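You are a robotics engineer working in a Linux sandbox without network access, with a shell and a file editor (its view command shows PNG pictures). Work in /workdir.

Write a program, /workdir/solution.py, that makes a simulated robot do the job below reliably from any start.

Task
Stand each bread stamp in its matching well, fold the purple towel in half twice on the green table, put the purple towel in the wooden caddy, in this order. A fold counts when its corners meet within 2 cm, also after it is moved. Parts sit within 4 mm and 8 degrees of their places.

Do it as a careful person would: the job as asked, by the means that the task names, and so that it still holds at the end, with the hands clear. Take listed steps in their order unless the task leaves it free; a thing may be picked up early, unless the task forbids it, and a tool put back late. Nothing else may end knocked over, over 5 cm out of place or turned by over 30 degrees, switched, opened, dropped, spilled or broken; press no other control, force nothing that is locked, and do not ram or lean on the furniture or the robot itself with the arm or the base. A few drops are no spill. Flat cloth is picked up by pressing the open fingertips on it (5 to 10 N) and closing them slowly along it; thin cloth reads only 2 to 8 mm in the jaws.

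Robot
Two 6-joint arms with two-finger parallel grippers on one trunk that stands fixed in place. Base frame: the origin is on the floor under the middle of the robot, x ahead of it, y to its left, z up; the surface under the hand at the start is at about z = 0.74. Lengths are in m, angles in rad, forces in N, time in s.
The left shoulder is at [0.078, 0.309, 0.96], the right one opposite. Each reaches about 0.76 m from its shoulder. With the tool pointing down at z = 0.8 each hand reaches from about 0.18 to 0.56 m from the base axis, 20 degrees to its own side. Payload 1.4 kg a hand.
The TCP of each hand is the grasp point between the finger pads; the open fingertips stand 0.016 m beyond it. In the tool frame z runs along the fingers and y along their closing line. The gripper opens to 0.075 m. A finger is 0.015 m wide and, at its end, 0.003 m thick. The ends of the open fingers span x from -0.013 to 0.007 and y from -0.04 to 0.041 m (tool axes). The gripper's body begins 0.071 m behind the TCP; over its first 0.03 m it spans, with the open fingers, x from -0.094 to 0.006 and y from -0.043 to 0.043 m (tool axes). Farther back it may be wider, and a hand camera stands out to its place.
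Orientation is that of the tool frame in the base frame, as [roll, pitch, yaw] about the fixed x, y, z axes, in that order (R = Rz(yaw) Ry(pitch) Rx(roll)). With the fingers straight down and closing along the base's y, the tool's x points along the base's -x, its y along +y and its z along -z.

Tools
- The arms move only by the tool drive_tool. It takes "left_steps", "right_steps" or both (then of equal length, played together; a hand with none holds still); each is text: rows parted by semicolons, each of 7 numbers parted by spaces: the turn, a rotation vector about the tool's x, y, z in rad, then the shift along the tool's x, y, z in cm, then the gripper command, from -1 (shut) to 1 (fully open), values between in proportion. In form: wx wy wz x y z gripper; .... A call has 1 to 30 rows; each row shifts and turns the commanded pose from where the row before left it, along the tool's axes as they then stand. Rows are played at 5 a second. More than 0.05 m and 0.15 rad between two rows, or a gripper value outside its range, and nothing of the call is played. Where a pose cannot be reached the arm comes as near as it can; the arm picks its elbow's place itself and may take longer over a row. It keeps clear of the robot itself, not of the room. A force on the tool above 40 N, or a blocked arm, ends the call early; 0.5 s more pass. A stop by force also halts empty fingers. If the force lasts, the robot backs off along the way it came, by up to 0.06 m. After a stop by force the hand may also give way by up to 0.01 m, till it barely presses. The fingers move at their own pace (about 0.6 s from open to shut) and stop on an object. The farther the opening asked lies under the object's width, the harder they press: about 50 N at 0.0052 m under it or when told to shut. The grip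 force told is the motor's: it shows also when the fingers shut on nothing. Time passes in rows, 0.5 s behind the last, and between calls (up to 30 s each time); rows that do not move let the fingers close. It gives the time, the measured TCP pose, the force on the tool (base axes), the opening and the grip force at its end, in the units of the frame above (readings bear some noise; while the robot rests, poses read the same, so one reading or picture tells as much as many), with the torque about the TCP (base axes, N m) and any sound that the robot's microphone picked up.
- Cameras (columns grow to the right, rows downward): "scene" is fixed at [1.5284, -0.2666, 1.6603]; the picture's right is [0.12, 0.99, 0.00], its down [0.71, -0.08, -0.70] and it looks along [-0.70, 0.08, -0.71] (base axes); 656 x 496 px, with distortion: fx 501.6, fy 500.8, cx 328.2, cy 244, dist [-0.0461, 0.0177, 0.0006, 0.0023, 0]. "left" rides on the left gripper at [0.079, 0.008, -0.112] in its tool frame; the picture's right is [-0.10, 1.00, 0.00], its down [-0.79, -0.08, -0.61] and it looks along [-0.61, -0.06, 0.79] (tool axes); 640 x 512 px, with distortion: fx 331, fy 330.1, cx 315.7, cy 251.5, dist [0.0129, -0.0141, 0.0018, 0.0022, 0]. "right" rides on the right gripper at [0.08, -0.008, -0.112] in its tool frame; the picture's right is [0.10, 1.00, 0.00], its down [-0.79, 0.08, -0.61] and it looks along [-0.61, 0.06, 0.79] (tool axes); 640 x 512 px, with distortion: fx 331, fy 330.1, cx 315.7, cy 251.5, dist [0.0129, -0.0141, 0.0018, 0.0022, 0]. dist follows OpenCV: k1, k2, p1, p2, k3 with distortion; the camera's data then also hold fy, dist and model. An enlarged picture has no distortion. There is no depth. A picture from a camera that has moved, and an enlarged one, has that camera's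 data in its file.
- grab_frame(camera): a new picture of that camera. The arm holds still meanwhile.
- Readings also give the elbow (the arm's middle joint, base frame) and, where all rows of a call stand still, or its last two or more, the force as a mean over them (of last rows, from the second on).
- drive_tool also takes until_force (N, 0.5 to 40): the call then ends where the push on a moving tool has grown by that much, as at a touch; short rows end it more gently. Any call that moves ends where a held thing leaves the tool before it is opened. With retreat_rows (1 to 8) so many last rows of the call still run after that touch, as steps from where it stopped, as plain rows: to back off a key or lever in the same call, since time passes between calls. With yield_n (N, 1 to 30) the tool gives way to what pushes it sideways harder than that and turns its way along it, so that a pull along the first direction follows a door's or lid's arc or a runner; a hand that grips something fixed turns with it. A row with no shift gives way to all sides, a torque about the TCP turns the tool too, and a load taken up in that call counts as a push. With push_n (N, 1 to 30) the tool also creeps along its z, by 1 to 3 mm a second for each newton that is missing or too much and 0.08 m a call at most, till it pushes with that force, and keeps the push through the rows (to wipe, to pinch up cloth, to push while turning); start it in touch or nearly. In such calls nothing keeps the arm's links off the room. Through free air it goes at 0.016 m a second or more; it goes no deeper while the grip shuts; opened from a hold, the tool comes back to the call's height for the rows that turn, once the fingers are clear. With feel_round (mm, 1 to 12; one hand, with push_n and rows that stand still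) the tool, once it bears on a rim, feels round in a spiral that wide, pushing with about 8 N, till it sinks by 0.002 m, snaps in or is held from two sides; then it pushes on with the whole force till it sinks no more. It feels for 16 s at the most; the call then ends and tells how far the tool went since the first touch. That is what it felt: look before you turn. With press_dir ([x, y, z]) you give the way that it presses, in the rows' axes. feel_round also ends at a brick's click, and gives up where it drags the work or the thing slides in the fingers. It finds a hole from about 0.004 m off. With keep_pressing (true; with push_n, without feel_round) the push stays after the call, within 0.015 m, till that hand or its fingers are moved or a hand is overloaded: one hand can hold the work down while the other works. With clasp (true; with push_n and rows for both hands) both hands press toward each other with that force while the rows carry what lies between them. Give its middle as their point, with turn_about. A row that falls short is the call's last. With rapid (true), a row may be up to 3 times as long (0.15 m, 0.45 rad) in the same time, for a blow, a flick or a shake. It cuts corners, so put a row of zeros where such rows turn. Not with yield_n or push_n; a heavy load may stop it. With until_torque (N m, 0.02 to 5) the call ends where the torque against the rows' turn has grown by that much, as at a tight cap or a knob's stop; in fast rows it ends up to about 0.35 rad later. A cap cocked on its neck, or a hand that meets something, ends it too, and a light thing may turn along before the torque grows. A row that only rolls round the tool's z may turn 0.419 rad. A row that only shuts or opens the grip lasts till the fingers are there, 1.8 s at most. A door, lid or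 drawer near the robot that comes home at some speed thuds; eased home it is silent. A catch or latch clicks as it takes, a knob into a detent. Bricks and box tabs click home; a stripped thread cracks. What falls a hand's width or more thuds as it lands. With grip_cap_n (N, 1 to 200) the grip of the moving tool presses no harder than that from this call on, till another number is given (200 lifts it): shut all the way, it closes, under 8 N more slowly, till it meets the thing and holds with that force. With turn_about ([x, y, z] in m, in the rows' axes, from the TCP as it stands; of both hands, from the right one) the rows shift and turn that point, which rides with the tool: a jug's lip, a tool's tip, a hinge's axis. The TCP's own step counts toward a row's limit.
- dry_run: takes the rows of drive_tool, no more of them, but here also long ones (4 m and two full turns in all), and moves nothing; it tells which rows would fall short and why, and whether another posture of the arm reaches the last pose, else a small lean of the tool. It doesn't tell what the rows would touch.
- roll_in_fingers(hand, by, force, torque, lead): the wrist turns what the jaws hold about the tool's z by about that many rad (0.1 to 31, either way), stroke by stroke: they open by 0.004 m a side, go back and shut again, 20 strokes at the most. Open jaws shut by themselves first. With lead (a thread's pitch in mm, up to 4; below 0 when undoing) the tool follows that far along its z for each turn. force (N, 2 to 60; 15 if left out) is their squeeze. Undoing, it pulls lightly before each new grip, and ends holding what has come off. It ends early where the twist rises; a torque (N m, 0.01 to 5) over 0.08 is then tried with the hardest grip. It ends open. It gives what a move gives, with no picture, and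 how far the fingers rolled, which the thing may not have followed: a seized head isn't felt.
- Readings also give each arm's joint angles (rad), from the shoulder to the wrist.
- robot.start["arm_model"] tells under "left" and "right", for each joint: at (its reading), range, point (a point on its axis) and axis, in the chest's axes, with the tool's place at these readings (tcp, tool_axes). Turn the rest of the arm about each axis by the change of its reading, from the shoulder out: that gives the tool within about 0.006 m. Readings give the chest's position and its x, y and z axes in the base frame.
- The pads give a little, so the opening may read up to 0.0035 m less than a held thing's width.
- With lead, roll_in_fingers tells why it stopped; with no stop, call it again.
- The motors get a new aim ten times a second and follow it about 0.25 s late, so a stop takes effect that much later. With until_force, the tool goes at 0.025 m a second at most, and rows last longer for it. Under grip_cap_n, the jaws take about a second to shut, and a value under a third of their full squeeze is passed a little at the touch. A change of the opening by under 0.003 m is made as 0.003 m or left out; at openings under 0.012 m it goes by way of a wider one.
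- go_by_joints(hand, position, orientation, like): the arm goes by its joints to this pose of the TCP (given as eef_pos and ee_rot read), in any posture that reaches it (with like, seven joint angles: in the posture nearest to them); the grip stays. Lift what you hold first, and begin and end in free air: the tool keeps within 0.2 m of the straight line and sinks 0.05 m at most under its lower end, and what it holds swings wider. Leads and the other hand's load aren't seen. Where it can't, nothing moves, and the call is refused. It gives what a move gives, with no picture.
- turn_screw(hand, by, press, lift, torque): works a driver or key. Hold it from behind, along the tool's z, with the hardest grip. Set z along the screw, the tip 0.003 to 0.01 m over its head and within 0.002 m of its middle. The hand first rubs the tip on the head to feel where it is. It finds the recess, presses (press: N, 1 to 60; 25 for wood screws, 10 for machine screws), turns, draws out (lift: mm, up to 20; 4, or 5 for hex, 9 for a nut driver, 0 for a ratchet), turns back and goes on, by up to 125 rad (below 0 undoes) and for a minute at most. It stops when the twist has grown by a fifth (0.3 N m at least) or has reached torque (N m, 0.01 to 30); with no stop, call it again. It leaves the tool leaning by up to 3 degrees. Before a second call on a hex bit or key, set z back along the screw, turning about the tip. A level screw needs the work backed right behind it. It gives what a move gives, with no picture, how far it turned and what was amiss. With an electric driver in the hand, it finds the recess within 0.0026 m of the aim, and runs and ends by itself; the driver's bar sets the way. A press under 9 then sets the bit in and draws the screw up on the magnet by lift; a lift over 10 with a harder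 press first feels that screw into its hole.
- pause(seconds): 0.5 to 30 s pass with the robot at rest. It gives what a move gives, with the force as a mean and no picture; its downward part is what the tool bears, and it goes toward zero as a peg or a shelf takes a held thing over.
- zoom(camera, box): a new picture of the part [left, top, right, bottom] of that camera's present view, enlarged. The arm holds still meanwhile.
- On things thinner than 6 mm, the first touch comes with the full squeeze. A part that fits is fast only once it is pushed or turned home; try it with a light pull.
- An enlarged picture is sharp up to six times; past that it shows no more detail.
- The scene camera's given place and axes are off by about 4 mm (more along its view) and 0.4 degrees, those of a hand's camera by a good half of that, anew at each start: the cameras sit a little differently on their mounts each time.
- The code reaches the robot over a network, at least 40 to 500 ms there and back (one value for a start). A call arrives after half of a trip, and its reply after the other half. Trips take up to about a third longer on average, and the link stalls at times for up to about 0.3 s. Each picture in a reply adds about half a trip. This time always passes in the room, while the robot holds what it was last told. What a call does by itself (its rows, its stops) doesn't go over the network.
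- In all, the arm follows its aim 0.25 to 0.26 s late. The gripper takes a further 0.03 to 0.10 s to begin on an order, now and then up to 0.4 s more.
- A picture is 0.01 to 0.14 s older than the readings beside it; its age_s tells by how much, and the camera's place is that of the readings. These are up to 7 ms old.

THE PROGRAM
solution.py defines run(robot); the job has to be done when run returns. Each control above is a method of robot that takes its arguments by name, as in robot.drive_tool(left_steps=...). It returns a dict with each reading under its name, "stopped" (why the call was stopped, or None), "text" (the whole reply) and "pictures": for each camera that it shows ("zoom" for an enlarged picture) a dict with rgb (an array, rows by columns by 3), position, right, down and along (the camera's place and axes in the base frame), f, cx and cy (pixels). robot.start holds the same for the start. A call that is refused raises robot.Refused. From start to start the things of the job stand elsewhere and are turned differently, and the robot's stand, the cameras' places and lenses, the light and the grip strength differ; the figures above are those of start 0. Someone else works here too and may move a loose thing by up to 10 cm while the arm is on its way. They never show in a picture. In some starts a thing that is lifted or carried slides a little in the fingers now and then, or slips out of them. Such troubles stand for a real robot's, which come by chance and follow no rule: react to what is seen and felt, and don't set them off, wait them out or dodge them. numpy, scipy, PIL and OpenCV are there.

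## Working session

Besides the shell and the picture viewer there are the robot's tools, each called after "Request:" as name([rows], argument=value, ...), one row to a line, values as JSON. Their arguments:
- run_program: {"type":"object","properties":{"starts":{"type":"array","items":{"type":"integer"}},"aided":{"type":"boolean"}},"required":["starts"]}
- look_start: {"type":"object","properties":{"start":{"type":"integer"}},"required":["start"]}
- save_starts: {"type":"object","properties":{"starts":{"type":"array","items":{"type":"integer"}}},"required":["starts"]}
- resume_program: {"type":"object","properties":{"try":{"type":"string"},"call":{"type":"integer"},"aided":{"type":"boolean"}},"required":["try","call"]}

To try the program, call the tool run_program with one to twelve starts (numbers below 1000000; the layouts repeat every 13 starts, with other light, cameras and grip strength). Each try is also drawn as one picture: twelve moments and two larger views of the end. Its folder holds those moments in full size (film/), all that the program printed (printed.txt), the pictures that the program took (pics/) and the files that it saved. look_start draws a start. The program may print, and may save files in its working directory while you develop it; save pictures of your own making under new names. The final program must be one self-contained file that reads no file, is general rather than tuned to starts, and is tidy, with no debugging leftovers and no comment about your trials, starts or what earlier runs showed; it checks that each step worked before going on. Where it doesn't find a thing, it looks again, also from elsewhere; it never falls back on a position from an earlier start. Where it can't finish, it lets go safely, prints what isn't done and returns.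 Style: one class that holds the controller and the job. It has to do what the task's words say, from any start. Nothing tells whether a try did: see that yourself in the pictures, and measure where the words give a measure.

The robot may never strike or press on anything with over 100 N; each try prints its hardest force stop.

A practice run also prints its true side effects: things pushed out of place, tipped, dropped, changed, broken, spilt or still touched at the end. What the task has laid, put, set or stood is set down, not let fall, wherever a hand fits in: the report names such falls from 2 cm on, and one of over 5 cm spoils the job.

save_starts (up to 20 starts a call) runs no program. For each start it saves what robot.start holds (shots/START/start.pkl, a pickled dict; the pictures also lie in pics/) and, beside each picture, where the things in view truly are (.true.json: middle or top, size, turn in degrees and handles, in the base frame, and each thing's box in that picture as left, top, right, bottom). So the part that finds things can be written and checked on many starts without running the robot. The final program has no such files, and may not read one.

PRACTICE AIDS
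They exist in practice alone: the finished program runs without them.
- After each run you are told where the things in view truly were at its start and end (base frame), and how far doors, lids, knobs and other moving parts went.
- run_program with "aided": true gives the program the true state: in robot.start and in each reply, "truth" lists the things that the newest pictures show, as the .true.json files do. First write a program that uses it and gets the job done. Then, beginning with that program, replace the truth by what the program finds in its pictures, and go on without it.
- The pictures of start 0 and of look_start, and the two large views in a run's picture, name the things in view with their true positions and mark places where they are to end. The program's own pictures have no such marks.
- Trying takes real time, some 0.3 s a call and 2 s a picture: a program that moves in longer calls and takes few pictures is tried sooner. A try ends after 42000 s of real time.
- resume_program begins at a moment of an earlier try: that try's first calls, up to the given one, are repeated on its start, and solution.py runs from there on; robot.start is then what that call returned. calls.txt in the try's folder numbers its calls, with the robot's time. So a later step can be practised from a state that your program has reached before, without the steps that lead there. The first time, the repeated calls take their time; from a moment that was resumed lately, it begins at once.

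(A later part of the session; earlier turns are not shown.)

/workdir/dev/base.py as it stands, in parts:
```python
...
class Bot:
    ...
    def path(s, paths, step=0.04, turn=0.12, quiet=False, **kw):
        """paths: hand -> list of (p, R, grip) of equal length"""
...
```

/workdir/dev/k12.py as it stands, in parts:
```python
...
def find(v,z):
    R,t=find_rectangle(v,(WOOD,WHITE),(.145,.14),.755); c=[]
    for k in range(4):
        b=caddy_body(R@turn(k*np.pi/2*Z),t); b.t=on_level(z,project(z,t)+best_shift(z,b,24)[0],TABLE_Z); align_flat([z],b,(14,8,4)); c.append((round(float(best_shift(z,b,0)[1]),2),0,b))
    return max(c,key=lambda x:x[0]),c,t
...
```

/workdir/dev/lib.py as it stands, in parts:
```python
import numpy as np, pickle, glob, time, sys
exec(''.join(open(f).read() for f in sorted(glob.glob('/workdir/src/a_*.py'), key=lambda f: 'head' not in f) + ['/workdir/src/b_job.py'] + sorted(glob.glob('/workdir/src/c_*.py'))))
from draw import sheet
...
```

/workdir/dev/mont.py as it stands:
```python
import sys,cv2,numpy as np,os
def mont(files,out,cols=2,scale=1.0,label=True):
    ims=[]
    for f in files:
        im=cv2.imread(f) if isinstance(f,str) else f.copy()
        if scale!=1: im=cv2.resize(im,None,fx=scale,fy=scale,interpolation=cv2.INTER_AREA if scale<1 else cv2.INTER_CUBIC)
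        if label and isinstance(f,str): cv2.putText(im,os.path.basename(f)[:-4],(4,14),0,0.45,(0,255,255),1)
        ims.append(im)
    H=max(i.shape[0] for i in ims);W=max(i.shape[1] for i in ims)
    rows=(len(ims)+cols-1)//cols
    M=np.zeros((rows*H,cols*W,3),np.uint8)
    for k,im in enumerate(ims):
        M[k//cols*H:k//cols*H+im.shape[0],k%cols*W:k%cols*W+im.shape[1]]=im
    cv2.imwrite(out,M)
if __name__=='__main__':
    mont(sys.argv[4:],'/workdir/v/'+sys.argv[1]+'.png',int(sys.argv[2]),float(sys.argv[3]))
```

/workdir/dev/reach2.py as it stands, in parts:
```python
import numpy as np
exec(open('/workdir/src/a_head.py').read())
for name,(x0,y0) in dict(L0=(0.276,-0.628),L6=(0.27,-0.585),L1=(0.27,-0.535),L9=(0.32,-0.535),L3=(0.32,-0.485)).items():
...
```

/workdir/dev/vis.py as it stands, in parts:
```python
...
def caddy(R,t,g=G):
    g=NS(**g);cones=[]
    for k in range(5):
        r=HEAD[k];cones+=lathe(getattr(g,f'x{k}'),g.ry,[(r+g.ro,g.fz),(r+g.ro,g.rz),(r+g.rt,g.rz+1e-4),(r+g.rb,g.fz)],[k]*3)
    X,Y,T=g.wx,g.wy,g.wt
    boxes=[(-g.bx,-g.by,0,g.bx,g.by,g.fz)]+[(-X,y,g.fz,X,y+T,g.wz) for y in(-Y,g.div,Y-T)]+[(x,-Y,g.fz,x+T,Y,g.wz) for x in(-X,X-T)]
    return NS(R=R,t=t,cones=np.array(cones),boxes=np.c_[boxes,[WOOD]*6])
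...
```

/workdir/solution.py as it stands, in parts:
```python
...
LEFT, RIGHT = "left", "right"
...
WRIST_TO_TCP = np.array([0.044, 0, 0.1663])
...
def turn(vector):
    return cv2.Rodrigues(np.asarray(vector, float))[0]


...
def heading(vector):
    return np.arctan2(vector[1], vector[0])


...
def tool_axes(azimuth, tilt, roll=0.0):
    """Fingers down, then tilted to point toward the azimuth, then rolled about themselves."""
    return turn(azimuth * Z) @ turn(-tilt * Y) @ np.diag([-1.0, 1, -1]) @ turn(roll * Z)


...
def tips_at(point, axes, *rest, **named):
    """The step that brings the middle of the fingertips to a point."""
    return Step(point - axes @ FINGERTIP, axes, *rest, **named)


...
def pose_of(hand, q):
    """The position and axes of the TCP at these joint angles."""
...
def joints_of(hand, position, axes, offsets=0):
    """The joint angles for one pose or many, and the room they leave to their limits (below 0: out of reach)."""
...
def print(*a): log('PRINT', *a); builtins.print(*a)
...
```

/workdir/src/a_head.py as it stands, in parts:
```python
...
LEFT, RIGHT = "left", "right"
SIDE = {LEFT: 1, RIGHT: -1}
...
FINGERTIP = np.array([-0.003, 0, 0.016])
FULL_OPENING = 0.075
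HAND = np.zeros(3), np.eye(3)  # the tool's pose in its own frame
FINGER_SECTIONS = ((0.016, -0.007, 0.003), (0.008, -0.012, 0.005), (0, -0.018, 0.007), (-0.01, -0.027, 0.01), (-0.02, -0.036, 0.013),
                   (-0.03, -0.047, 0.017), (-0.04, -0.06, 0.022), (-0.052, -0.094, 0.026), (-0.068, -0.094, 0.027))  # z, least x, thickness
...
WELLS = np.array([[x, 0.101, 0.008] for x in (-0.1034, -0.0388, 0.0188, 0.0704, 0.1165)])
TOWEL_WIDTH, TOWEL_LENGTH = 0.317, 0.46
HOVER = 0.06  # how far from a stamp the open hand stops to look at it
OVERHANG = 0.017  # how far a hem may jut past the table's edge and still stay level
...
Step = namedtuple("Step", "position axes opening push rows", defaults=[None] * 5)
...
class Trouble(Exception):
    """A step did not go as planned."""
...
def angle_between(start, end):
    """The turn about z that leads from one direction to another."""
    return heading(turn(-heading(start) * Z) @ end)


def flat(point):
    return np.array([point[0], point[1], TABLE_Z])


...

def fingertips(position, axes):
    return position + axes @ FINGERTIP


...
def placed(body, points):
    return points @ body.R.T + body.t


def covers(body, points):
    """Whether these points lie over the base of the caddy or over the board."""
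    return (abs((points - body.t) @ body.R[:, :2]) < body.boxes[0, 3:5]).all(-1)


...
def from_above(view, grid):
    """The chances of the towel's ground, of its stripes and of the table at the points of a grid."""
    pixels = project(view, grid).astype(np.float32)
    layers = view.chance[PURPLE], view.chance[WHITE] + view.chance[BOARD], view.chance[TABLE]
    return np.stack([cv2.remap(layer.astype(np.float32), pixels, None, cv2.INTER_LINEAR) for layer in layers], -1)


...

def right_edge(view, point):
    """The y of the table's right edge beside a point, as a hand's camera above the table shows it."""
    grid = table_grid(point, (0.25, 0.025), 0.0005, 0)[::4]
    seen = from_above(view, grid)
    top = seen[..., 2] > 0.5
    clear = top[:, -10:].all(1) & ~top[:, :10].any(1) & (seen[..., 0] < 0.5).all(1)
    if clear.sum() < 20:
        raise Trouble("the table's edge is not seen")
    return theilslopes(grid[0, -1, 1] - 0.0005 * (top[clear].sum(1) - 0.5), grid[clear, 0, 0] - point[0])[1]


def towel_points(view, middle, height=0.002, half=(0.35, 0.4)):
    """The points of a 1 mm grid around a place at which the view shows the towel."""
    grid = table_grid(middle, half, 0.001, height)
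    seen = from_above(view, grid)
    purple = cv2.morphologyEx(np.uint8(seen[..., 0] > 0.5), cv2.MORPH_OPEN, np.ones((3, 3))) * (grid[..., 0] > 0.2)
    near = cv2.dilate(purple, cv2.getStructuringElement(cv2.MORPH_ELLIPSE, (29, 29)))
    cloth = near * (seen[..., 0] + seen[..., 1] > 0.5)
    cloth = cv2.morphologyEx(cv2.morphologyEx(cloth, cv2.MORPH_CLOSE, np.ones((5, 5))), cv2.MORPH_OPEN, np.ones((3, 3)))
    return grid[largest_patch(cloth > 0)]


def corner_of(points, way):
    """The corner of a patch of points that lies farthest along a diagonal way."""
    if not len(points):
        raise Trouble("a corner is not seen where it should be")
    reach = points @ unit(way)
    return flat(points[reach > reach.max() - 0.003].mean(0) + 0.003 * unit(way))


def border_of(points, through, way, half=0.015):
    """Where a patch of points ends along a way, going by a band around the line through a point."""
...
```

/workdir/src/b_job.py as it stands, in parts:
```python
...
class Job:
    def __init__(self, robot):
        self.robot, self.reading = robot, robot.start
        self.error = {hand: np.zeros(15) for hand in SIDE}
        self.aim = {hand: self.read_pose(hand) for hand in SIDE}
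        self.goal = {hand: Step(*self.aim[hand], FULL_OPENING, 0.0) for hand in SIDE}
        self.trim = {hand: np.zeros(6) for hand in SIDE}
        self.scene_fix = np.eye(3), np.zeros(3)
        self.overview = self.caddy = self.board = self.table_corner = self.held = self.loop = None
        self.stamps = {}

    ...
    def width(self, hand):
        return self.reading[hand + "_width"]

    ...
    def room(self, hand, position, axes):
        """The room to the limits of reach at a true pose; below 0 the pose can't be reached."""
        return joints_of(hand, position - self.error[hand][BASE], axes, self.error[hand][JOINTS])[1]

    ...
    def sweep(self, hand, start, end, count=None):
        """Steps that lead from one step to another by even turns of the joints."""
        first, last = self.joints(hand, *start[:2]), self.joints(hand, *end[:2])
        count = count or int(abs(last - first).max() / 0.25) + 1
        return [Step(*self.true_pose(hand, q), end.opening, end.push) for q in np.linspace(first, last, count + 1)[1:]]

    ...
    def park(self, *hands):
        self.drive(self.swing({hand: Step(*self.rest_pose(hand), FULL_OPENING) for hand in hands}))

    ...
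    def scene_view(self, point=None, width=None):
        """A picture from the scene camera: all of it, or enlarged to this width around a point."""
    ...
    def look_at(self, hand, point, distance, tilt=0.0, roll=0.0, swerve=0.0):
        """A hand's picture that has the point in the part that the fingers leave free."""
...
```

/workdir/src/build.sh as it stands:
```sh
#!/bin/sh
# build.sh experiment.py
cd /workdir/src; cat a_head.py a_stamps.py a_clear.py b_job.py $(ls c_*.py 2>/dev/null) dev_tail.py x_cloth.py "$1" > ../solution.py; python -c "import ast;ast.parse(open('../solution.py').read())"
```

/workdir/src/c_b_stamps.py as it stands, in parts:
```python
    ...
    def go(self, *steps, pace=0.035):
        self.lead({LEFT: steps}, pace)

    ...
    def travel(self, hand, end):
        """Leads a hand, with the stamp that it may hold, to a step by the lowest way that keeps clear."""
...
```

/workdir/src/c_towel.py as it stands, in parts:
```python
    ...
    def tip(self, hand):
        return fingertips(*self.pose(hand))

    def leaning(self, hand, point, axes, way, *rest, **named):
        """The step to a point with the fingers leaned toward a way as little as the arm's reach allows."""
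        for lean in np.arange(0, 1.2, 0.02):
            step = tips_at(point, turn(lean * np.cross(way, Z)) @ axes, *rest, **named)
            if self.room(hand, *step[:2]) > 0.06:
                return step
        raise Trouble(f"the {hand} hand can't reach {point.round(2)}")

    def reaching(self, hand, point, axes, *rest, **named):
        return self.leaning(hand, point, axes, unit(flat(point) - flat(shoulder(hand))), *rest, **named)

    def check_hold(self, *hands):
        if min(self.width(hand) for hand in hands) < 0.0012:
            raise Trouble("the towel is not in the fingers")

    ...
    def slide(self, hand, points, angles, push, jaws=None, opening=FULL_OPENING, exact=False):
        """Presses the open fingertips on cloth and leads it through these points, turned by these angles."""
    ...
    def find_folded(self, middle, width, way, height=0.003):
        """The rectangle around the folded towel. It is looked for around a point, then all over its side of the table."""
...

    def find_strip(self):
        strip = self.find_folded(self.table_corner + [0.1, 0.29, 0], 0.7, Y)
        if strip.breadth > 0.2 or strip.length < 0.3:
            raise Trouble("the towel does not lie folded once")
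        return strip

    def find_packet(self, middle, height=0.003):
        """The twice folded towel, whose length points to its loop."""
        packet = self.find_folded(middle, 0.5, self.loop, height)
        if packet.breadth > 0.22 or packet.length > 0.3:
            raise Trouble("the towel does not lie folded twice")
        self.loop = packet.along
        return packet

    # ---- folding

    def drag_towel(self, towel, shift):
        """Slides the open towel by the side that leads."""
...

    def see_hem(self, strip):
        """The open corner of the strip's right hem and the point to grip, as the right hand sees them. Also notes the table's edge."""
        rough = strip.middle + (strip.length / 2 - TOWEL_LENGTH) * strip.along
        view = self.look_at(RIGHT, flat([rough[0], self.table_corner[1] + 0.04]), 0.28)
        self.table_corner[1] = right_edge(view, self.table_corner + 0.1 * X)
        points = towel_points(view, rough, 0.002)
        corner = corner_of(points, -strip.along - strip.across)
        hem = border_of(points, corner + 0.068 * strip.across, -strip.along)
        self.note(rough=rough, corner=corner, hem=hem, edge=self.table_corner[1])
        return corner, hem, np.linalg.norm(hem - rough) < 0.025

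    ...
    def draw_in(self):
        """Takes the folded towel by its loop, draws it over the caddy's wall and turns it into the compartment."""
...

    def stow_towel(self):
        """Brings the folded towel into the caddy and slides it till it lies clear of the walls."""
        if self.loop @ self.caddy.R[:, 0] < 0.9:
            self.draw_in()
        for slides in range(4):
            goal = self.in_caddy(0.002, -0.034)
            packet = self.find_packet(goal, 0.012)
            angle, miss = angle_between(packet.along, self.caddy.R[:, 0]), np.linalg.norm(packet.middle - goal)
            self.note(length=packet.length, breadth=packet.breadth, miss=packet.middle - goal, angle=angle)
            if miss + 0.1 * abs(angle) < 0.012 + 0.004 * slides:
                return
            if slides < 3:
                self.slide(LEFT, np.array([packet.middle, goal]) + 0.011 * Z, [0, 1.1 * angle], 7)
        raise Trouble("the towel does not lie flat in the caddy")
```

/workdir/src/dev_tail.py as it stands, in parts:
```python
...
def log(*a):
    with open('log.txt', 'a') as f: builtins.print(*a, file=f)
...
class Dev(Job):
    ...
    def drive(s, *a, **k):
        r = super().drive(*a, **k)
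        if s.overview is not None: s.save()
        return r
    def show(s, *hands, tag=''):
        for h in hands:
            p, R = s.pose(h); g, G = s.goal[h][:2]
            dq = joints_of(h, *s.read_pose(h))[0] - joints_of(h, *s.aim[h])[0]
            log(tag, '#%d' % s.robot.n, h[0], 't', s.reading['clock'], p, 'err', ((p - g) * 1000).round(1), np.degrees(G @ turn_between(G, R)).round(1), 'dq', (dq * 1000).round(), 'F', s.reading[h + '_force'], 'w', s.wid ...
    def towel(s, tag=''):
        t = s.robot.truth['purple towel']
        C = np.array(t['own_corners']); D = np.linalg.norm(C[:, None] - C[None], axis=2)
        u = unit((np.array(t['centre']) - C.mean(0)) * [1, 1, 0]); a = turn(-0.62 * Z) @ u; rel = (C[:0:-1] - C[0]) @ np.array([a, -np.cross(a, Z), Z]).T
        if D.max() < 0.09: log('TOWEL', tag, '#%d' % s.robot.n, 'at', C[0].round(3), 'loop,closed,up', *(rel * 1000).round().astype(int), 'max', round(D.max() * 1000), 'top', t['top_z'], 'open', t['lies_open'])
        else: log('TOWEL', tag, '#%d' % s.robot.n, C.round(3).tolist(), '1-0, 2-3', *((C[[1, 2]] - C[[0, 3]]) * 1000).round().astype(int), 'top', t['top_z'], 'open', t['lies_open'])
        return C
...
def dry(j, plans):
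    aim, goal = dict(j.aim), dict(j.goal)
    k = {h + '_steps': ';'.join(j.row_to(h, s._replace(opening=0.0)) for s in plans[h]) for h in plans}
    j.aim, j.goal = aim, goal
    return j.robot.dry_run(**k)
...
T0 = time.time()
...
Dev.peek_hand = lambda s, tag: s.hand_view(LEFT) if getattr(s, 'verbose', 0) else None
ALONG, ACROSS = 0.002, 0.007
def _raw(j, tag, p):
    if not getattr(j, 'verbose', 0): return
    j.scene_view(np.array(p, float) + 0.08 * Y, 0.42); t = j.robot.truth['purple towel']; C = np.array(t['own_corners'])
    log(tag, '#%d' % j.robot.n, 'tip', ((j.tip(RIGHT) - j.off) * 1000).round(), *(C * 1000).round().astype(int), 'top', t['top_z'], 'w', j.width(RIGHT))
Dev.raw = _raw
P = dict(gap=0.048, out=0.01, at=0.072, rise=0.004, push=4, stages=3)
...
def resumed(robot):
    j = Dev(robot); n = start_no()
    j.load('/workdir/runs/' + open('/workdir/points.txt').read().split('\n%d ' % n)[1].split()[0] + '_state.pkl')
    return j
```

View /workdir/v/a.png

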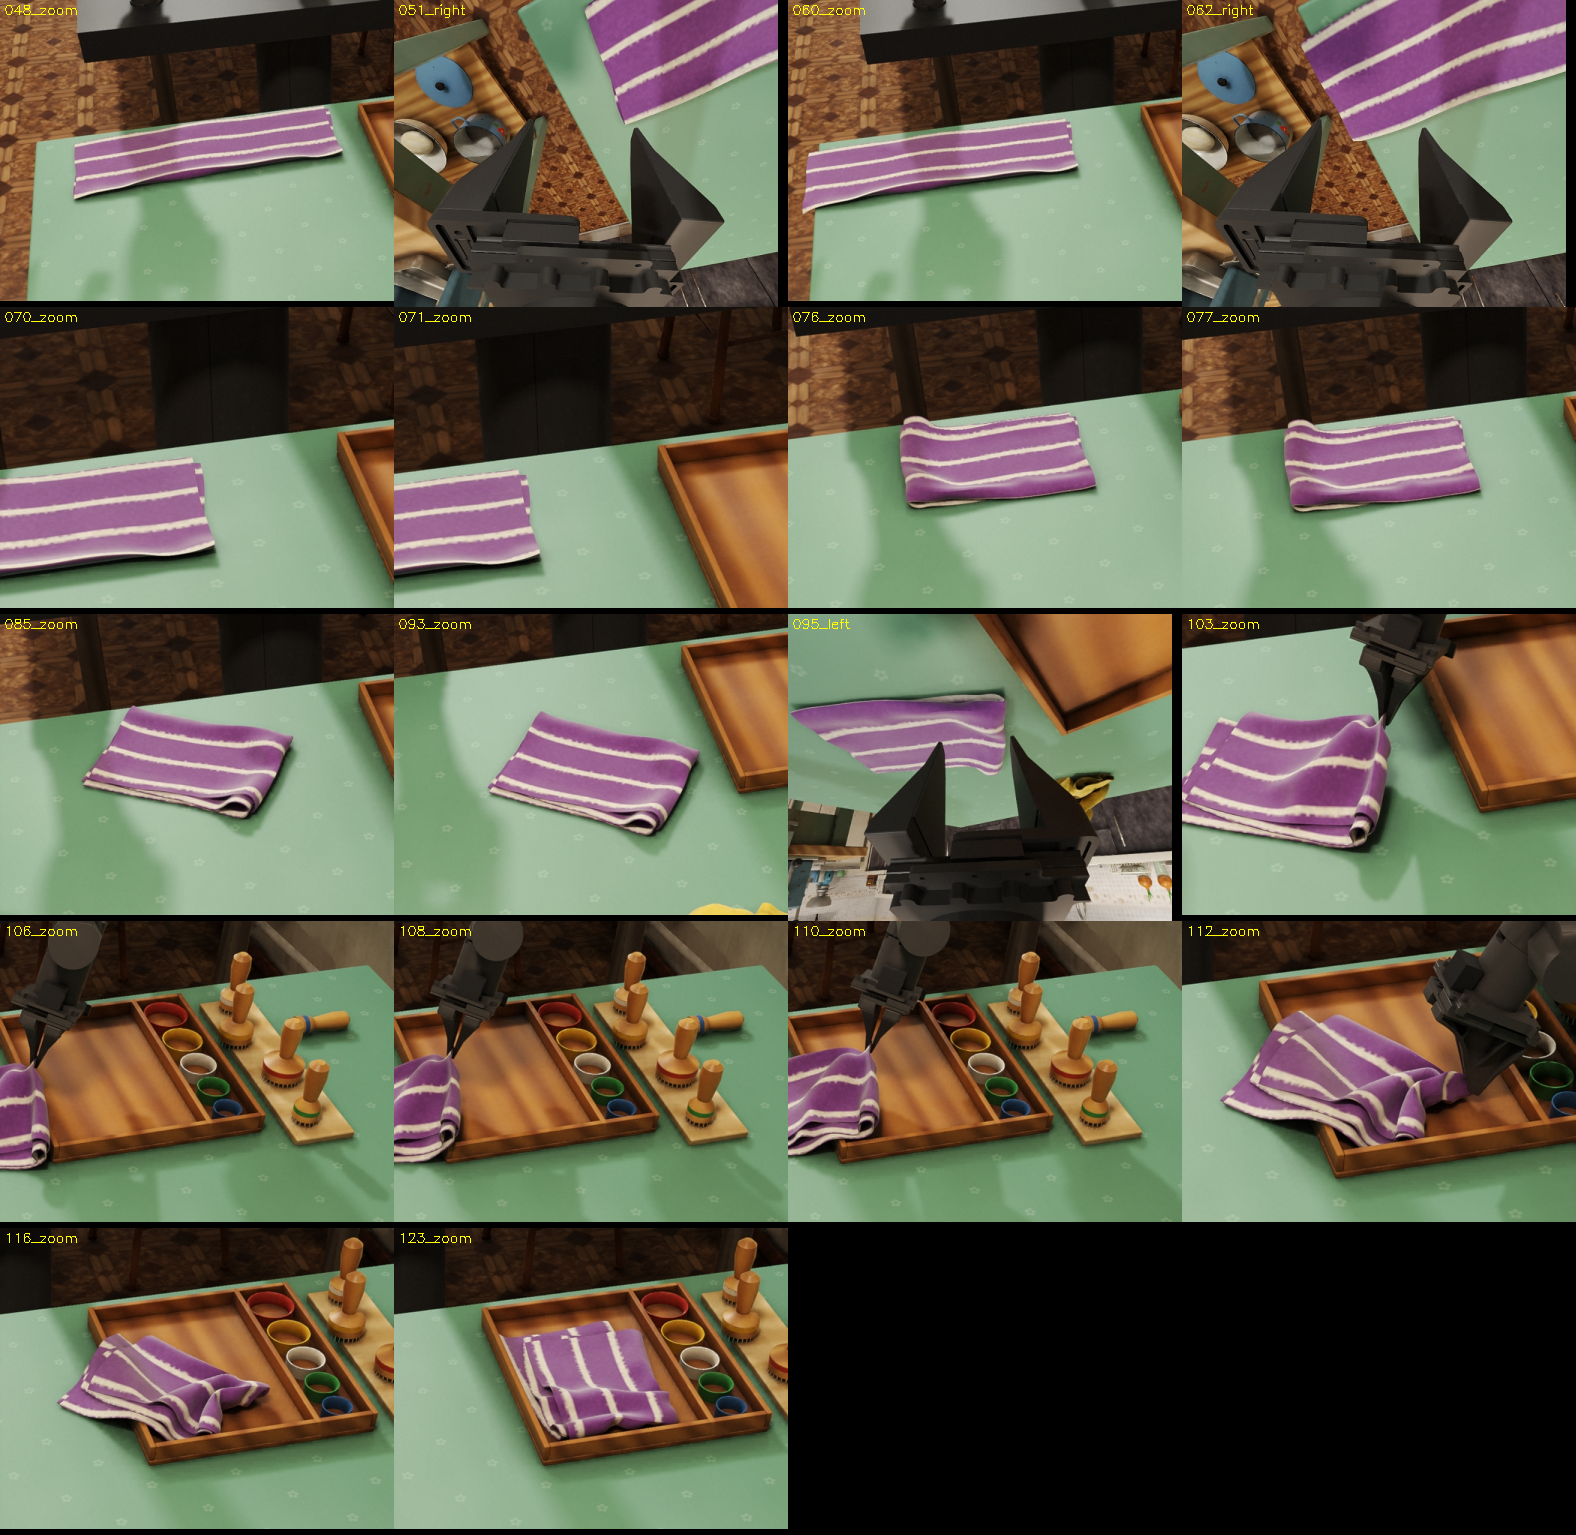

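```bash
cd /workdir && cat > /tmp/t2.py <<'E'
import sys
sys.path.insert(0,'/workdir')
from solution import *
def edge_axes(inward, lean, tilt):
    along = np.cross(inward, Z)
    return turn(lean * along) @ tool_axes(heading(along), tilt)
def wrist(q):
    p,A=pose_of(LEFT,q); return p-A@WRIST_TO_TCP
for name,(cx,cy) in dict(L0=(0.476,0.097),L1=(0.47,0.19),L3=(0.52,0.24),L6=(0.47,0.14),L9=(0.52,0.19)).items():
  for tilt in (0,0.25,0.5):
    out=[]
    near=cx-0.2; ys=cy-0.255
    for tag,p,lean in (('sc',(near-0.02,ys,0.735),0.7),('up',(near+0.08,ys,1.02),0.2),('hang',(cx+0.1,cy-0.036,1.02),0.3),('hang',(cx+0.1,cy-0.036,1.02),0.6),('lay',(cx-0.1,cy-0.036,0.77),0.7)):
        s=tips_at(np.array(p),edge_axes(X,lean,tilt)); q,r=joints_of(LEFT,*s[:2])
        out.append('%s %.2f'%(tag,r)+(' w%s q%s'%(wrist(q).round(2),q.round(1)) if tag=='sc' else ''))
    print(name,tilt,*out)
E
python /tmp/t2.py; grep -h "off \[\[" runs/08[5-9]*/log.txt runs/09[0-3]*/log.txt | tail -12 | cut -c1-150
```

```text
L0 0 sc 0.41 w[ 0.14 -0.2   0.87] q[ 1.4  1.2  1.   0.8  2.3 -0.2] up -1.04 hang -0.71 hang -0.05 lay 0.87
L0 0.25 sc 0.92 w[ 0.14 -0.15  0.88] q[ 1.4  1.   1.6  0.2  2.2 -0.4] up -0.56 hang -0.45 hang 0.25 lay 0.63
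L0 0.5 sc 1.05 w[ 0.14 -0.11  0.87] q[ 1.4  0.9  1.9 -0.3  2.1 -0.6] up -0.05 hang -0.20 hang 0.49 lay 0.46
L1 0 sc 0.84 w[ 0.13 -0.11  0.87] q[ 1.4  0.9  1.7  0.4  2.3 -0.2] up -0.32 hang -0.30 hang 0.41 lay 0.51
L1 0.25 sc 0.93 w[ 0.13 -0.06  0.88] q[ 1.4  0.7  2.1 -0.1  2.2 -0.4] up 0.06 hang -0.13 hang 0.61 lay 0.33
L1 0.5 sc 0.70 w[ 0.13 -0.01  0.87] q[ 1.3  0.7  2.3 -0.6  2.  -0.6] up 0.48 hang 0.02 hang 0.68 lay 0.22
L3 0 sc 0.87 w[ 0.18 -0.06  0.87] q[ 1.2  0.8  2.   0.1  2.2 -0.4] up -0.29 hang -0.55 hang 0.19 lay 0.53
L3 0.25 sc 0.79 w[ 0.18 -0.01  0.88] q[ 1.2  0.7  2.3 -0.3  2.1 -0.6] up 0.09 hang -0.44 hang 0.32 lay 0.41
L3 0.5 sc 0.56 w[0.18 0.04 0.87] q[ 1.1  0.7  2.5 -0.8  1.9 -0.8] up 0.44 hang -0.37 hang 0.38 lay 0.37
L6 0 sc 0.84 w[ 0.13 -0.16  0.87] q[ 1.4  1.   1.4  0.6  2.3 -0.2] up -0.69 hang -0.48 hang 0.20 lay 0.68
L6 0.25 sc 0.92 w[ 0.13 -0.11  0.88] q[ 1.4  0.8  1.8  0.   2.2 -0.4] up -0.23 hang -0.26 hang 0.46 lay 0.47
L6 0.5 sc 0.93 w[ 0.13 -0.06  0.87] q[ 1.4  0.8  2.1 -0.5  2.  -0.6] up 0.26 hang -0.06 hang 0.66 lay 0.33
L9 0 sc 0.86 w[ 0.18 -0.11  0.87] q[ 1.3  0.9  1.7  0.3  2.2 -0.4] up -0.55 hang -0.69 hang 0.03 lay 0.66
L9 0.25 sc 0.99 w[ 0.18 -0.06  0.88] q[ 1.2  0.8  2.  -0.2  2.1 -0.6] up -0.13 hang -0.53 hang 0.22 lay 0.50
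L9 0.5 sc 0.76 w[ 0.18 -0.01  0.87] q[ 1.2  0.7  2.3 -0.6  1.9 -0.7] up 0.30 hang -0.39 hang 0.34 lay 0.41
  note #44 off [[ 0.0046 -0.0065  0.    ]] w [0.0029] grip [34.7]
  note #66 off [[ 0.0135 -0.016   0.    ]] w [0.0034] grip [57.1]
  note #32 off [[-0.0036  0.0003  0.    ]
  note #44 off [[ 0.0038 -0.0012  0.    ]] w [0.0027] grip [35.5]
  note #68 off [[ 0.009  -0.0069  0.    ]] w [0.0097] grip [33.3]
  note #31 off [[ 0.0002  0.0006  0.    ]
  note #32 off [[-0.0021 -0.0012  0.    ]
  note #44 off [[ 0.004  -0.0083  0.    ]] w [0.003] grip [35.]
  note #67 off [[ 0.0155 -0.0142  0.    ]] w [0.0045] grip [35.1]
  note #32 off [[-0.0026 -0.0012  0.    ]
  note #44 off [[ 0.0044 -0.0051  0.    ]] w [0.0027] grip [36.]
  note #70 off [[ 0.0051 -0.005   0.    ]] w [0.0039] grip [35.9]
```

```bash
cd /workdir && cat > src/e77.py <<'E'
def edge_axes(inward, lean, tilt):
    along = np.cross(inward, Z)
    return turn(lean * along) @ tool_axes(heading(along), tilt)
def run(robot):
    j = Job(robot); j.park(LEFT, RIGHT)
    for near, ys in ((0.27, -0.065), (0.27, -0.115), (0.276, -0.158), (0.32, -0.015)):
        for tilt in (0.1, 0.3, 0.5):
            for lean in (0.7, 0.6, 0.5, 0.4):
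                A = edge_axes(X, lean, tilt); A0 = edge_axes(X, 0, tilt)
                s0 = tips_at(np.array([near + 0.03, ys, 0.85]), A0, 0.07, 0)
                s = tips_at(np.array([near - 0.003, ys, 0.742]), A, 0.07, 0)
                r = dry(j, {LEFT: j.sweep(LEFT, j.goal[LEFT], s0) + [s]})
                log(near, ys, tilt, lean, r['text'][:260].replace('\n', ' '))
                if 'short' not in r['text'] and 'not' not in r['text']: break
E
sh src/build.sh e77.py
```

```text
(no output)
```

Request:
run_program(starts=[1], aided=true)

```text
start 1: the program ran to its end; ended at 21 s after 35 calls; force stops 0; side effects: none; picture: runs/109_start1/film.png
truly, at the start (base frame, m): wooden caddy middle [0.47, 0.19, 0.755], turned 90.0 degrees; smallest bread stamp middle [0.485, 0.365, 0.796], turned 10.0 degrees; small bread stamp middle [0.645, 0.518, 0.755], turned 162.0 degrees; medium bread stamp middle [0.356, 0.4, 0.796], turned 90.0 degrees; large bread stamp middle [0.46, 0.422, 0.796], turned 12.0 degrees; largest bread stamp middle [0.56, 0.421, 0.796], turned -45.0 degrees; purple towel middle [0.446, -0.283, 0.741], its own corners [[0.595, -0.039, 0.741], [0.278, -0.057, 0.742], [0.301, -0.518, 0.741], [0.618, -0.5, 0.741]], 100% lying open; green table top [0.67, 0.07, 0.74], turned 90.0 degrees; wooden caddy top [0.47, 0.154, 0.748], turned 90.0 degrees; stamp board middle [0.49, 0.4, 0.745], turned 90.0 degrees
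truly, at the end (base frame, m): wooden caddy middle [0.47, 0.19, 0.755], turned 90.0 degrees; smallest bread stamp middle [0.485, 0.365, 0.796], turned 10.0 degrees; small bread stamp middle [0.645, 0.518, 0.755], turned 162.0 degrees; medium bread stamp middle [0.356, 0.4, 0.796], turned 90.0 degrees; large bread stamp middle [0.46, 0.422, 0.796], turned 12.0 degrees; largest bread stamp middle [0.56, 0.421, 0.796], turned -45.0 degrees; purple towel middle [0.446, -0.283, 0.741], its own corners [[0.595, -0.039, 0.741], [0.278, -0.057, 0.742], [0.301, -0.518, 0.741], [0.618, -0.5, 0.741]], 100% lying open; green table top [0.67, 0.07, 0.74], turned 90.0 degrees; wooden caddy top [0.47, 0.154, 0.748], turned 90.0 degrees; stamp board middle [0.49, 0.4, 0.745], turned 90.0 degrees
```

```bash
cd /workdir && cat $(ls -dtr runs/* | tail -1)/log.txt | cut -c1-260 | head -50
```

```text
0.27 -0.065 0.1 0.7 left hand would fall short: row 8 (row 8: the arm would meet the robot's body; short by 0.014 m and 0.087 rad; no clear posture reaches the last pose from here; it does with the tool turned by [0.017, 0.262, -0.017] rad about the base axes)
0.27 -0.065 0.1 0.6 left hand would fall short: row 8 (row 8: the arm would meet the robot's body; short by 0.005 m and 0.017 rad; no clear posture reaches the last pose from here; it does with the tool turned by [0.017, 0.262, -0.017] rad about the base axes)
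0.27 -0.065 0.1 0.5 every row is in reach
0.27 -0.065 0.3 0.7 left hand would fall short: row 8 (row 8: the arm would meet the robot's body; short by 0.024 m and 0.14 rad; no clear posture reaches the last pose from here; it does with the tool turned by [0.175, 0.175, 0.07] rad about the base axes)
0.27 -0.065 0.3 0.6 left hand would fall short: row 8 (row 8: the arm would meet the robot's body; short by 0.016 m and 0.087 rad; no clear posture reaches the last pose from here; it does with the tool turned by [0.192, 0.175, 0.052] rad about the base axes)
0.27 -0.065 0.3 0.5 left hand would fall short: row 8 (row 8: the arm would meet the robot's body; short by 0.006 m and 0.017 rad; no clear posture reaches the last pose from here; it does with the tool turned by [0.035, 0.244, -0.07] rad about the base axes)
0.27 -0.065 0.3 0.4 every row is in reach
0.27 -0.065 0.5 0.7 left hand would fall short: row 8 (row 8: the arm would meet the robot's body; short by 0.031 m and 0.192 rad; no clear posture reaches the last pose from here; it does with the tool turned by [0.157, 0.454, -0.192] rad about the base axes)
0.27 -0.065 0.5 0.6 left hand would fall short: row 8 (row 8: the arm would meet the robot's body; short by 0.024 m and 0.122 rad; no clear posture reaches the last pose from here; it does with the tool turned by [0.14, 0.454, -0.209] rad about the base axes)
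0.27 -0.065 0.5 0.5 left hand would fall short: row 8 (row 8: the arm would meet the robot's body; short by 0.013 m and 0.052 rad; no clear posture reaches the last pose from here; it does with the tool turned by [0.052, 0.227, -0.105] rad about the base axes)
0.27 -0.065 0.5 0.4 every row is in reach
0.27 -0.115 0.1 0.7 left hand would fall short: row 8 (row 8: the arm would meet the robot's body; short by 0.014 m and 0.087 rad; no clear posture reaches the last pose from here; it does with the tool turned by [0.017, 0.262, -0.017] rad about the base axes)
0.27 -0.115 0.1 0.6 left hand would fall short: row 8 (row 8: the arm would meet the robot's body; short by 0.005 m and 0.017 rad; no clear posture reaches the last pose from here; it does with the tool turned by [0.017, 0.262, -0.017] rad about the base axes)
0.27 -0.115 0.1 0.5 every row is in reach
0.27 -0.115 0.3 0.7 left hand would fall short: row 8 (row 8: the arm would meet the robot's body; short by 0.024 m and 0.14 rad; no clear posture reaches the last pose from here; it does with the tool turned by [0.175, 0.175, 0.07] rad about the base axes)
0.27 -0.115 0.3 0.6 left hand would fall short: row 8 (row 8: the arm would meet the robot's body; short by 0.016 m and 0.087 rad; no clear posture reaches the last pose from here; it does with the tool turned by [0.192, 0.175, 0.052] rad about the base axes)
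0.27 -0.115 0.3 0.5 left hand would fall short: row 8 (row 8: the arm would meet the robot's body; short by 0.006 m and 0.017 rad; no clear posture reaches the last pose from here; it does with the tool turned by [0.035, 0.244, -0.07] rad about the base axes)
0.27 -0.115 0.3 0.4 every row is in reach
0.27 -0.115 0.5 0.7 left hand would fall short: row 8 (row 8: the arm would meet the robot's body; short by 0.031 m and 0.192 rad; no clear posture reaches the last pose from here; it does with the tool turned by [0.157, 0.454, -0.192] rad about the base axes)
0.27 -0.115 0.5 0.6 left hand would fall short: row 8 (row 8: the arm would meet the robot's body; short by 0.023 m and 0.122 rad; no clear posture reaches the last pose from here; it does with the tool turned by [0.14, 0.454, -0.209] rad about the base axes)
0.27 -0.115 0.5 0.5 left hand would fall short: row 8 (row 8: the arm would meet the robot's body; short by 0.013 m and 0.052 rad; no clear posture reaches the last pose from here; it does with the tool turned by [0.052, 0.227, -0.105] rad about the base axes)
0.27 -0.115 0.5 0.4 every row is in reach
0.276 -0.158 0.1 0.7 left hand would fall short: row 8 (row 8: the arm would meet the robot's body; short by 0.01 m and 0.07 rad; no clear posture reaches the last pose from here; it does with the tool turned by [0.017, 0.262, -0.017] rad about the base axes)
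0.276 -0.158 0.1 0.6 every row is in reach
0.276 -0.158 0.3 0.7 left hand would fall short: row 8 (row 8: the arm would meet the robot's body; short by 0.013 m and 0.07 rad; no clear posture reaches the last pose from here; it does with the tool turned by [0.175, 0.175, 0.07] rad about the base axes)
0.276 -0.158 0.3 0.6 left hand would fall short: row 8 (row 8: the arm would meet the robot's body; short by 0.005 m and 0.017 rad; no clear posture reaches the last pose from here; it does with the tool turned by [0.035, 0.244, -0.07] rad about the base axes)
0.276 -0.158 0.3 0.5 every row is in reach
0.276 -0.158 0.5 0.7 left hand would fall short: row 8 (row 8: the arm would meet the robot's body; short by 0.022 m and 0.122 rad; no clear posture reaches the last pose from here; it does with the tool turned by [0.157, 0.454, -0.192] rad about the base axes
0.276 -0.158 0.5 0.6 left hand would fall short: row 8 (row 8: the arm would meet the robot's body; short by 0.014 m and 0.07 rad; no clear posture reaches the last pose from here; it does with the tool turned by [0.07, 0.227, -0.105] rad about the base axes)
0.276 -0.158 0.5 0.5 left hand would fall short: row 8 (row 8: the arm would meet the robot's body; short by 0.004 m and 0.017 rad; no clear posture reaches the last pose from here; it does with the tool turned by [0.052, 0.227, -0.105] rad about the base axes
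0.276 -0.158 0.5 0.4 every row is in reach
0.32 -0.015 0.1 0.7 every row is in reach
0.32 -0.015 0.3 0.7 every row is in reach
0.32 -0.015 0.5 0.7 every row is in reach
```

```bash
cd /workdir && cp src/c_towel.py old/c_towel_v3.py && python - <<'E'
p='src/a_head.py'; s=open(p).read()
a=s.index('def right_edge'); b=s.index('def towel_points')
s=s[:a]+'''def edge_beside(view, point, inward):
    """The point of the table's edge next to one that is nearly on it, as a hand's camera above the table shows it."""
    along, depth = np.arange(-0.25, 0.25, 0.002), np.arange(-0.025, 0.025, 0.0005)
    seen = from_above(view, flat(point) + along[:, None, None] * np.cross(inward, Z) + depth[:, None] * inward)
    top = seen[..., 2] > 0.5
    clear = top[:, -10:].all(1) & ~top[:, :10].any(1) & (seen[..., 0] < 0.5).all(1)
    if clear.sum() < 20:
        raise Trouble("the table's edge is not seen")
    return flat(point) + inward * theilslopes(depth[-top[clear].sum(1)], along[clear])[1]


'''+s[b:]
s=s.replace('''def fingertips(''','''def edge_axes(inward, lean, tilt):
    """Jaws closing across an edge; the fingers tilt along it and then lean to point inward."""
    along = np.cross(inward, Z)
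    return turn(lean * along) @ tool_axes(heading(along), tilt)


def fingertips(''')
s=s.replace("FULL_OPENING = 0.075\n","FULL_OPENING = 0.075\nCHEST_CLEAR = 0.19  # the least x of a wrist in front of the chest\n")
open(p,'w').write(s)

p='src/c_towel.py'; s=open(p).read()
a=s.index('    def see_hem('); b=s.index('    def stow_towel')
s=s[:a]+'''    def see_hem(self, hand, cloth, rough, inward):
        """The hem that is roughly at a point, as a hand sees it: a corner, the point to grip and the table's edge there."""
        edge = rough - (rough - self.table_corner) @ inward * inward
        view = self.look_at(hand, edge + 0.05 * inward, 0.28)
        points = towel_points(view, rough, 0.002)
        corner = corner_of(points, -cloth.along - cloth.across)
        hem = Record(corner=corner, middle=border_of(points, corner + (0.068 if hand == RIGHT else 0.085) * cloth.across, -cloth.along))
        hem.edge = edge_beside(view, hem.middle - (hem.middle - edge) @ inward * inward, inward)
        self.note(rough=rough, corner=corner, hem=hem.middle, edge=hem.edge)
        self.table_corner = self.table_corner + (hem.edge - edge) @ inward * inward
        return hem if np.linalg.norm(hem.middle - rough) < 0.03 else None

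    def hem_over_edge(self, hand, find, place, inward):
        """Slides the cloth till its hem juts past the table's edge at this place along it, but not so far as to droop."""
        along = np.cross(inward, Z)
        for slides in range(6):
            cloth, hem = find(), None
            middle, angle = cloth.middle - cloth.length / 2 * cloth.along, angle_between(cloth.along, inward)
            if -OVERHANG - 0.012 < (middle - self.table_corner) @ inward < 0.11:
                hem = self.see_hem(hand, cloth, middle, inward)
            if hem:
                middle += (hem.middle - middle) @ inward * inward
            miss = middle - self.table_corner - place * along + OVERHANG * inward
            self.note(length=cloth.length, breadth=cloth.breadth, angle=angle, miss=miss)
            if hem and abs(angle) < 0.1 and abs(miss @ along) < 0.015 and abs(miss @ inward) < 0.003 + 0.0005 * slides:
                return cloth, hem
            lead = 0.125 if miss @ inward > -0.03 else cloth.length - 0.125
            self.slide(hand, np.array([middle + lead * cloth.along, middle - miss + lead * inward]), [0, angle], 5, along, 0.06, exact=True)
        raise Trouble("the towel does not come to the table's edge")

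    def scoop(self, hand, edge, inward):
        """Brings one finger up the table's side under the jutting hem and shuts the jaws on all layers; returns the hand's tilt."""
        def lower_tip(out, up, most, opening, **named):
            for lean in np.arange(most, 0, -0.01):
                axes = edge_axes(inward, lean, tilt)
                step = tips_at(edge - out * inward + up * Z + opening / 2 * axes[:, 1], axes, opening, **named)
                if (step.position - axes @ WRIST_TO_TCP)[0] > (CHEST_CLEAR if 'near' not in P else edge[0] - 0.08):
                    break
            return step

        for tilt in np.arange(0.27, 0.9, 0.02):
            around = [lower_tip(0.026, 0.02, 0.4, 0.072), lower_tip(0.025, -0.02, 0.5, 0.072), lower_tip(0.001, -0.028, 0.7, 0.072)]
            up = [lower_tip(0.001, -0.006, 0.7, 0.045), lower_tip(-0.001, 0.004, 0.7, 0.02), Step(rows=1)]
            shut = lower_tip(-0.001, 0.004, 0.7, 0.0, rows=3)
            if min(self.room(hand, *step[:2]) for step in (*around, shut)) > 0.06:
                break
        self.travel(hand, around[0])
        self.lead({hand: around[1:]}, 0.02)
        self.show(hand, tag=tilt)
        self.lead({hand: up}, 0.01)
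        self.show(hand); self.raw('RES open', edge)
        self.drive({hand: [shut, Step(rows=3)]}, grip_cap_n=40)
        self.show(hand); self.raw('RES shut', edge)
        self.check_hold(hand)
        return tilt

    def fold_across(self):
        """Takes the strip's right hem by its faces and lays it on the left one."""
        strip, hem = self.hem_over_edge(RIGHT, self.find_strip, 0.1, Y)
        along, across, tilt = strip.along, strip.across, self.scoop(RIGHT, hem.edge, Y)
        start = flat(self.tip(RIGHT))
        bite, aside = (hem.edge - hem.middle) @ along, (start - hem.corner) @ across

        def held(point, height, lean, *rest, **named):
            return self.leaning(RIGHT, point + height * Z, edge_axes(Y, lean, tilt), X, *rest, **named)

        self.lead({RIGHT: [held(start + 0.005 * along, 0.03, 0.6), held(start + 0.04 * along, 0.08, 0.3), held(start + 0.12 * along, 0.14, 0)]}, 0.03)
        self.check_hold(RIGHT)
        tail = strip.middle + strip.length / 2 * along - strip.breadth / 2 * across
        tail = corner_of(towel_points(self.scene_view(tail, 0.4), tail, 0.002, (0.05, 0.05)), along - across)
        end = tail + (aside + ACROSS) * across - (bite + ALONG) * along
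        self.note(bite=bite, aside=aside, tail=tail, end=end, w=self.width(RIGHT))
        self.lead({RIGHT: [held(end - 0.19 * along, 0.145, -0.35), held(end - 0.11 * along, 0.1, -0.55), held(end - 0.04 * along, 0.045, -0.7),
                           held(end - 0.005 * along, 0.028, -0.7), held(end, 0.018, -0.7), Step(rows=1)]}, 0.025)
        self.check_hold(RIGHT)
        self.note(miss=self.tip(RIGHT) - end, w=self.width(RIGHT))
        self.lead({RIGHT: [Step(opening=0.016, rows=3), held(end + 0.032 * along, 0.022, -0.7), held(end + 0.035 * along, 0.1, -0.3)]}, 0.02)
        self.park(RIGHT)
        self.packet = Record(middle=end - 0.1 * along, along=-along)
        self.find_packet()

    # ---- stowing

    def in_caddy(self, x, y, height=0.0):
        return placed(self.caddy, np.array([x, y, height]))

    def turn_packet(self):
        """Slides the folded towel to the caddy's side and turns its loop away from the robot."""
        goal, parts = flat([self.table_corner[0] + 0.145, self.caddy.t[1] - 0.25]), np.linspace(0, 1, 7)
        for _ in range(4):
            packet = self.find_packet()
            angle = angle_between(packet.along, X)
            self.note(length=packet.length, breadth=packet.breadth, miss=packet.middle - goal, angle=angle)
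            if abs(angle) < 0.3 and np.linalg.norm(packet.middle - goal) < 0.06:
                return
            points = packet.middle + np.c_[np.minimum(1, 3 * parts), parts, parts] * (goal - packet.middle)
            self.slide(RIGHT, points + 0.003 * Z, parts * (angle + np.clip(0.1 * angle, -0.06, 0.06)), 6)
            self.packet = Record(middle=goal, along=X)
        raise Trouble("the folded towel does not come to the caddy")

    def carry_in(self):
        """Takes the folded towel by its four hems, lifts it till it hangs and lays it in the compartment, loop first."""
        self.turn_packet()
        packet, hem = self.hem_over_edge(LEFT, self.find_packet, self.table_corner[1] - self.caddy.t[1] + 0.25, X)
        tilt = self.scoop(LEFT, hem.edge, X)
        start = flat(self.tip(LEFT))
        aside = (start - hem.corner) @ packet.across - 0.082

        def held(point, lean, *rest, **named):
            return self.reaching(LEFT, point, edge_axes(X, lean, tilt), *rest, **named)

        def over(x, height, lean, *rest, **named):
            return held(self.in_caddy(x, -0.036 - aside, height), lean, *rest, **named)

        self.go(held(start + [0.015, 0, 0.04], 0.45), held(start + [0.05, 0, 0.13], 0.55), held(start + [0.1, 0, 0.21], 0.6),
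                held(start + [0.13, 0, 0.275], 0.6), pace=0.028)
        self.check_hold(LEFT); self.raw('RES up', start + [0.13, -0.08, 0.12])
        self.go(over(0.1, 0.275, 0.7), Step(rows=2), pace=0.028)
        self.check_hold(LEFT); self.raw('RES over', self.in_caddy(0.1, -0.12, 0.12))
        self.go(over(0.1, 0.23, 0.7), over(0.06, 0.2, 0.7), over(0, 0.15, 0.7), pace=0.02)
        self.raw('RES half', self.in_caddy(0, -0.12, 0.05))
        self.go(over(-0.06, 0.085, 0.7), over(-0.092, 0.034, 0.7), Step(rows=1), pace=0.02)
        self.packet = Record(middle=self.in_caddy(0, -0.036), along=X)
        self.raw('RES down', self.in_caddy(0, -0.12, 0.05))
        self.go(Step(opening=0.018, rows=3), over(-0.125, 0.042, 0.7), over(-0.135, 0.12, 0.5), pace=0.02)
        self.park(LEFT)

'''+s[b:]
s=s.replace('''        if self.loop @ self.caddy.R[:, 0] < 0.9:
            self.draw_in()
        for slides in range(4):
            goal = self.in_caddy(0.002, -0.034)
            packet = self.find_packet(goal, 0.012)
''','''        if not covers(self.caddy, self.packet.middle):
            self.carry_in()
        for slides in range(4):
            goal, packet = self.in_caddy(0.002, -0.034), self.find_packet(0.012)
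''')
a=s.index('    def find_strip('); b=s.index('    # ---- folding')
s=s[:a]+'''    def find_strip(self):
        """The once folded towel. Its right end may hang over the table's edge, so it is measured from its left end."""
        strip = self.find_folded(self.table_corner + [0.1, 0.29, 0], 0.7, Y)
        if strip.breadth > 0.2 or strip.length < 0.3:
            raise Trouble("the towel does not lie folded once")
        strip.middle, strip.length = strip.middle + (strip.length - STRIP_LENGTH) / 2 * strip.along, STRIP_LENGTH
        return strip

    def find_packet(self, height=0.003):
        """The twice folded towel, whose length points to its loop."""
        packet = self.find_folded(self.packet.middle, 0.5, self.packet.along, height)
        if packet.breadth > 0.22 or packet.length > 0.3:
            raise Trouble("the towel does not lie folded twice")
        self.packet = packet
        return packet

'''+s[b:]
open(p,'w').write(s)
p='src/a_head.py'; s=open(p).read()
s=s.replace("TOWEL_WIDTH, TOWEL_LENGTH = 0.317, 0.46\n","TOWEL_WIDTH, TOWEL_LENGTH, STRIP_LENGTH = 0.317, 0.46, 0.465\n")
open(p,'w').write(s)
p='src/b_job.py'; s=open(p).read()
s=s.replace("self.held = self.loop = None","self.held = self.packet = None")
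open(p,'w').write(s)
p='src/dev_tail.py'; s=open(p).read()
s=s.replace("ALONG, ACROSS = 0.002, 0.007","ALONG, ACROSS = -0.003, 0.007")
s=s.replace("'tip', ((j.tip(RIGHT) - j.off) * 1000).round(), *(C * 1000).round().astype(int), 'top', t['top_z'], 'w', j.width(RIGHT))","'tip', ((j.tip(h) - j.off) * 1000).round(), *(C * 1000).round().astype(int), 'top', t['top_z'], 'w', j.width(h))")
s=s.replace("    if not getattr(j, 'verbose', 0): return\n    j.scene_view(np.array(p, float) + 0.08 * Y, 0.42);","    if not getattr(j, 'verbose', 0): return\n    h = min(SIDE, key=j.width); j.scene_view(np.array(p, float) + 0.08 * Y, 0.5);")
open(p,'w').write(s)
E
grep -n "" runs/108_start9/calls.txt | sed -n 66,80p | cut -c1-100; ls runs/108_start9/*state.pkl | head -30 | tr '\n' ' '
```

```text
66:66 137.1 s drive_tool
67:67 138.5 s drive_tool
68:68 140.8 s drive_tool
69:69 142.2 s drive_tool
70:70 146.6 s drive_tool
71:71 146.7 s zoom
72:72 152.0 s drive_tool
73:73 152.1 s grab_frame
74:74 153.9 s drive_tool
75:75 155.3 s drive_tool
76:76 157.3 s drive_tool
77:77 158.7 s drive_tool
78:78 160.2 s drive_tool
79:79 161.8 s drive_tool
80:80 161.9 s zoom
runs/108_start9/001_state.pkl runs/108_start9/002_state.pkl runs/108_start9/004_state.pkl runs/108_start9/005_state.pkl runs/108_start9/006_state.pkl runs/108_start9/007_state.pkl runs/108_start9/008_state.pkl runs/108_start9/009_state.pkl runs/108_start9/010_state.pkl runs/108_start9/011_state.pkl runs/108_start9/013_state.pkl runs/108_start9/014_state.pkl runs/108_start9/015_state.pkl runs/108_start9/016_state.pkl runs/108_start9/017_state.pkl runs/108_start9/020_state.pkl runs/108_start9/021_state.pkl runs/108_start9/022_state.pkl runs/108_start9/023_state.pkl runs/108_start9/024_state.pkl runs/108_start9/025_state.pkl runs/108_start9/026_state.pkl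 runs/108_start9/027_state.pkl runs/108_start9/028_state.pkl runs/108_start9/029_state.pkl runs/108_start9/030_state.pkl runs/108_start9/031_state.pkl runs/108_start9/032_state.pkl runs/108_start9/033_state.pkl runs/108_start9/034_state.pkl 
```

```bash
cd /workdir && sed -i "s/(CHEST_CLEAR if 'near' not in P else edge\[0\] - 0.08)/(edge[0] - 0.08 if 'near' in P and hand == LEFT else CHEST_CLEAR)/" src/c_towel.py && cat > src/e76.py <<'E'
def run(robot):
    j = resumed(robot); P['near'] = 1
    for step in (j.fold_across, j.stow_towel):
        log('=====', step.__name__, j.robot.n, 'real', round(time.time() - T0)); step(); j.verbose = 1
    log('real', time.time() - T0)
E
sh src/build.sh e76.py; cat > src/l.sh <<'E'
#!/bin/sh
# log + montage of the last K pictures of the last run
cd /workdir; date; d=$(ls -dtr runs/* | tail -1); echo $d; grep -v "${SKIP:-routes\|caddy_share}" $d/log.txt | sed 's/  */ /g; s/ 0\. \]/]/g; s/loop,closed,up //' | cut -c1-190 | tail -${4:-60}; grep -A30 Traceback $d/printed.txt | grep -v '\^\|~~' | cut -c1-160 | tail -5
python dev/mont.py a ${2:-4} ${3:-0.6} $(ls $d/pics/*.png | tail -${1:-12})
E
```

```text
(no output)
```

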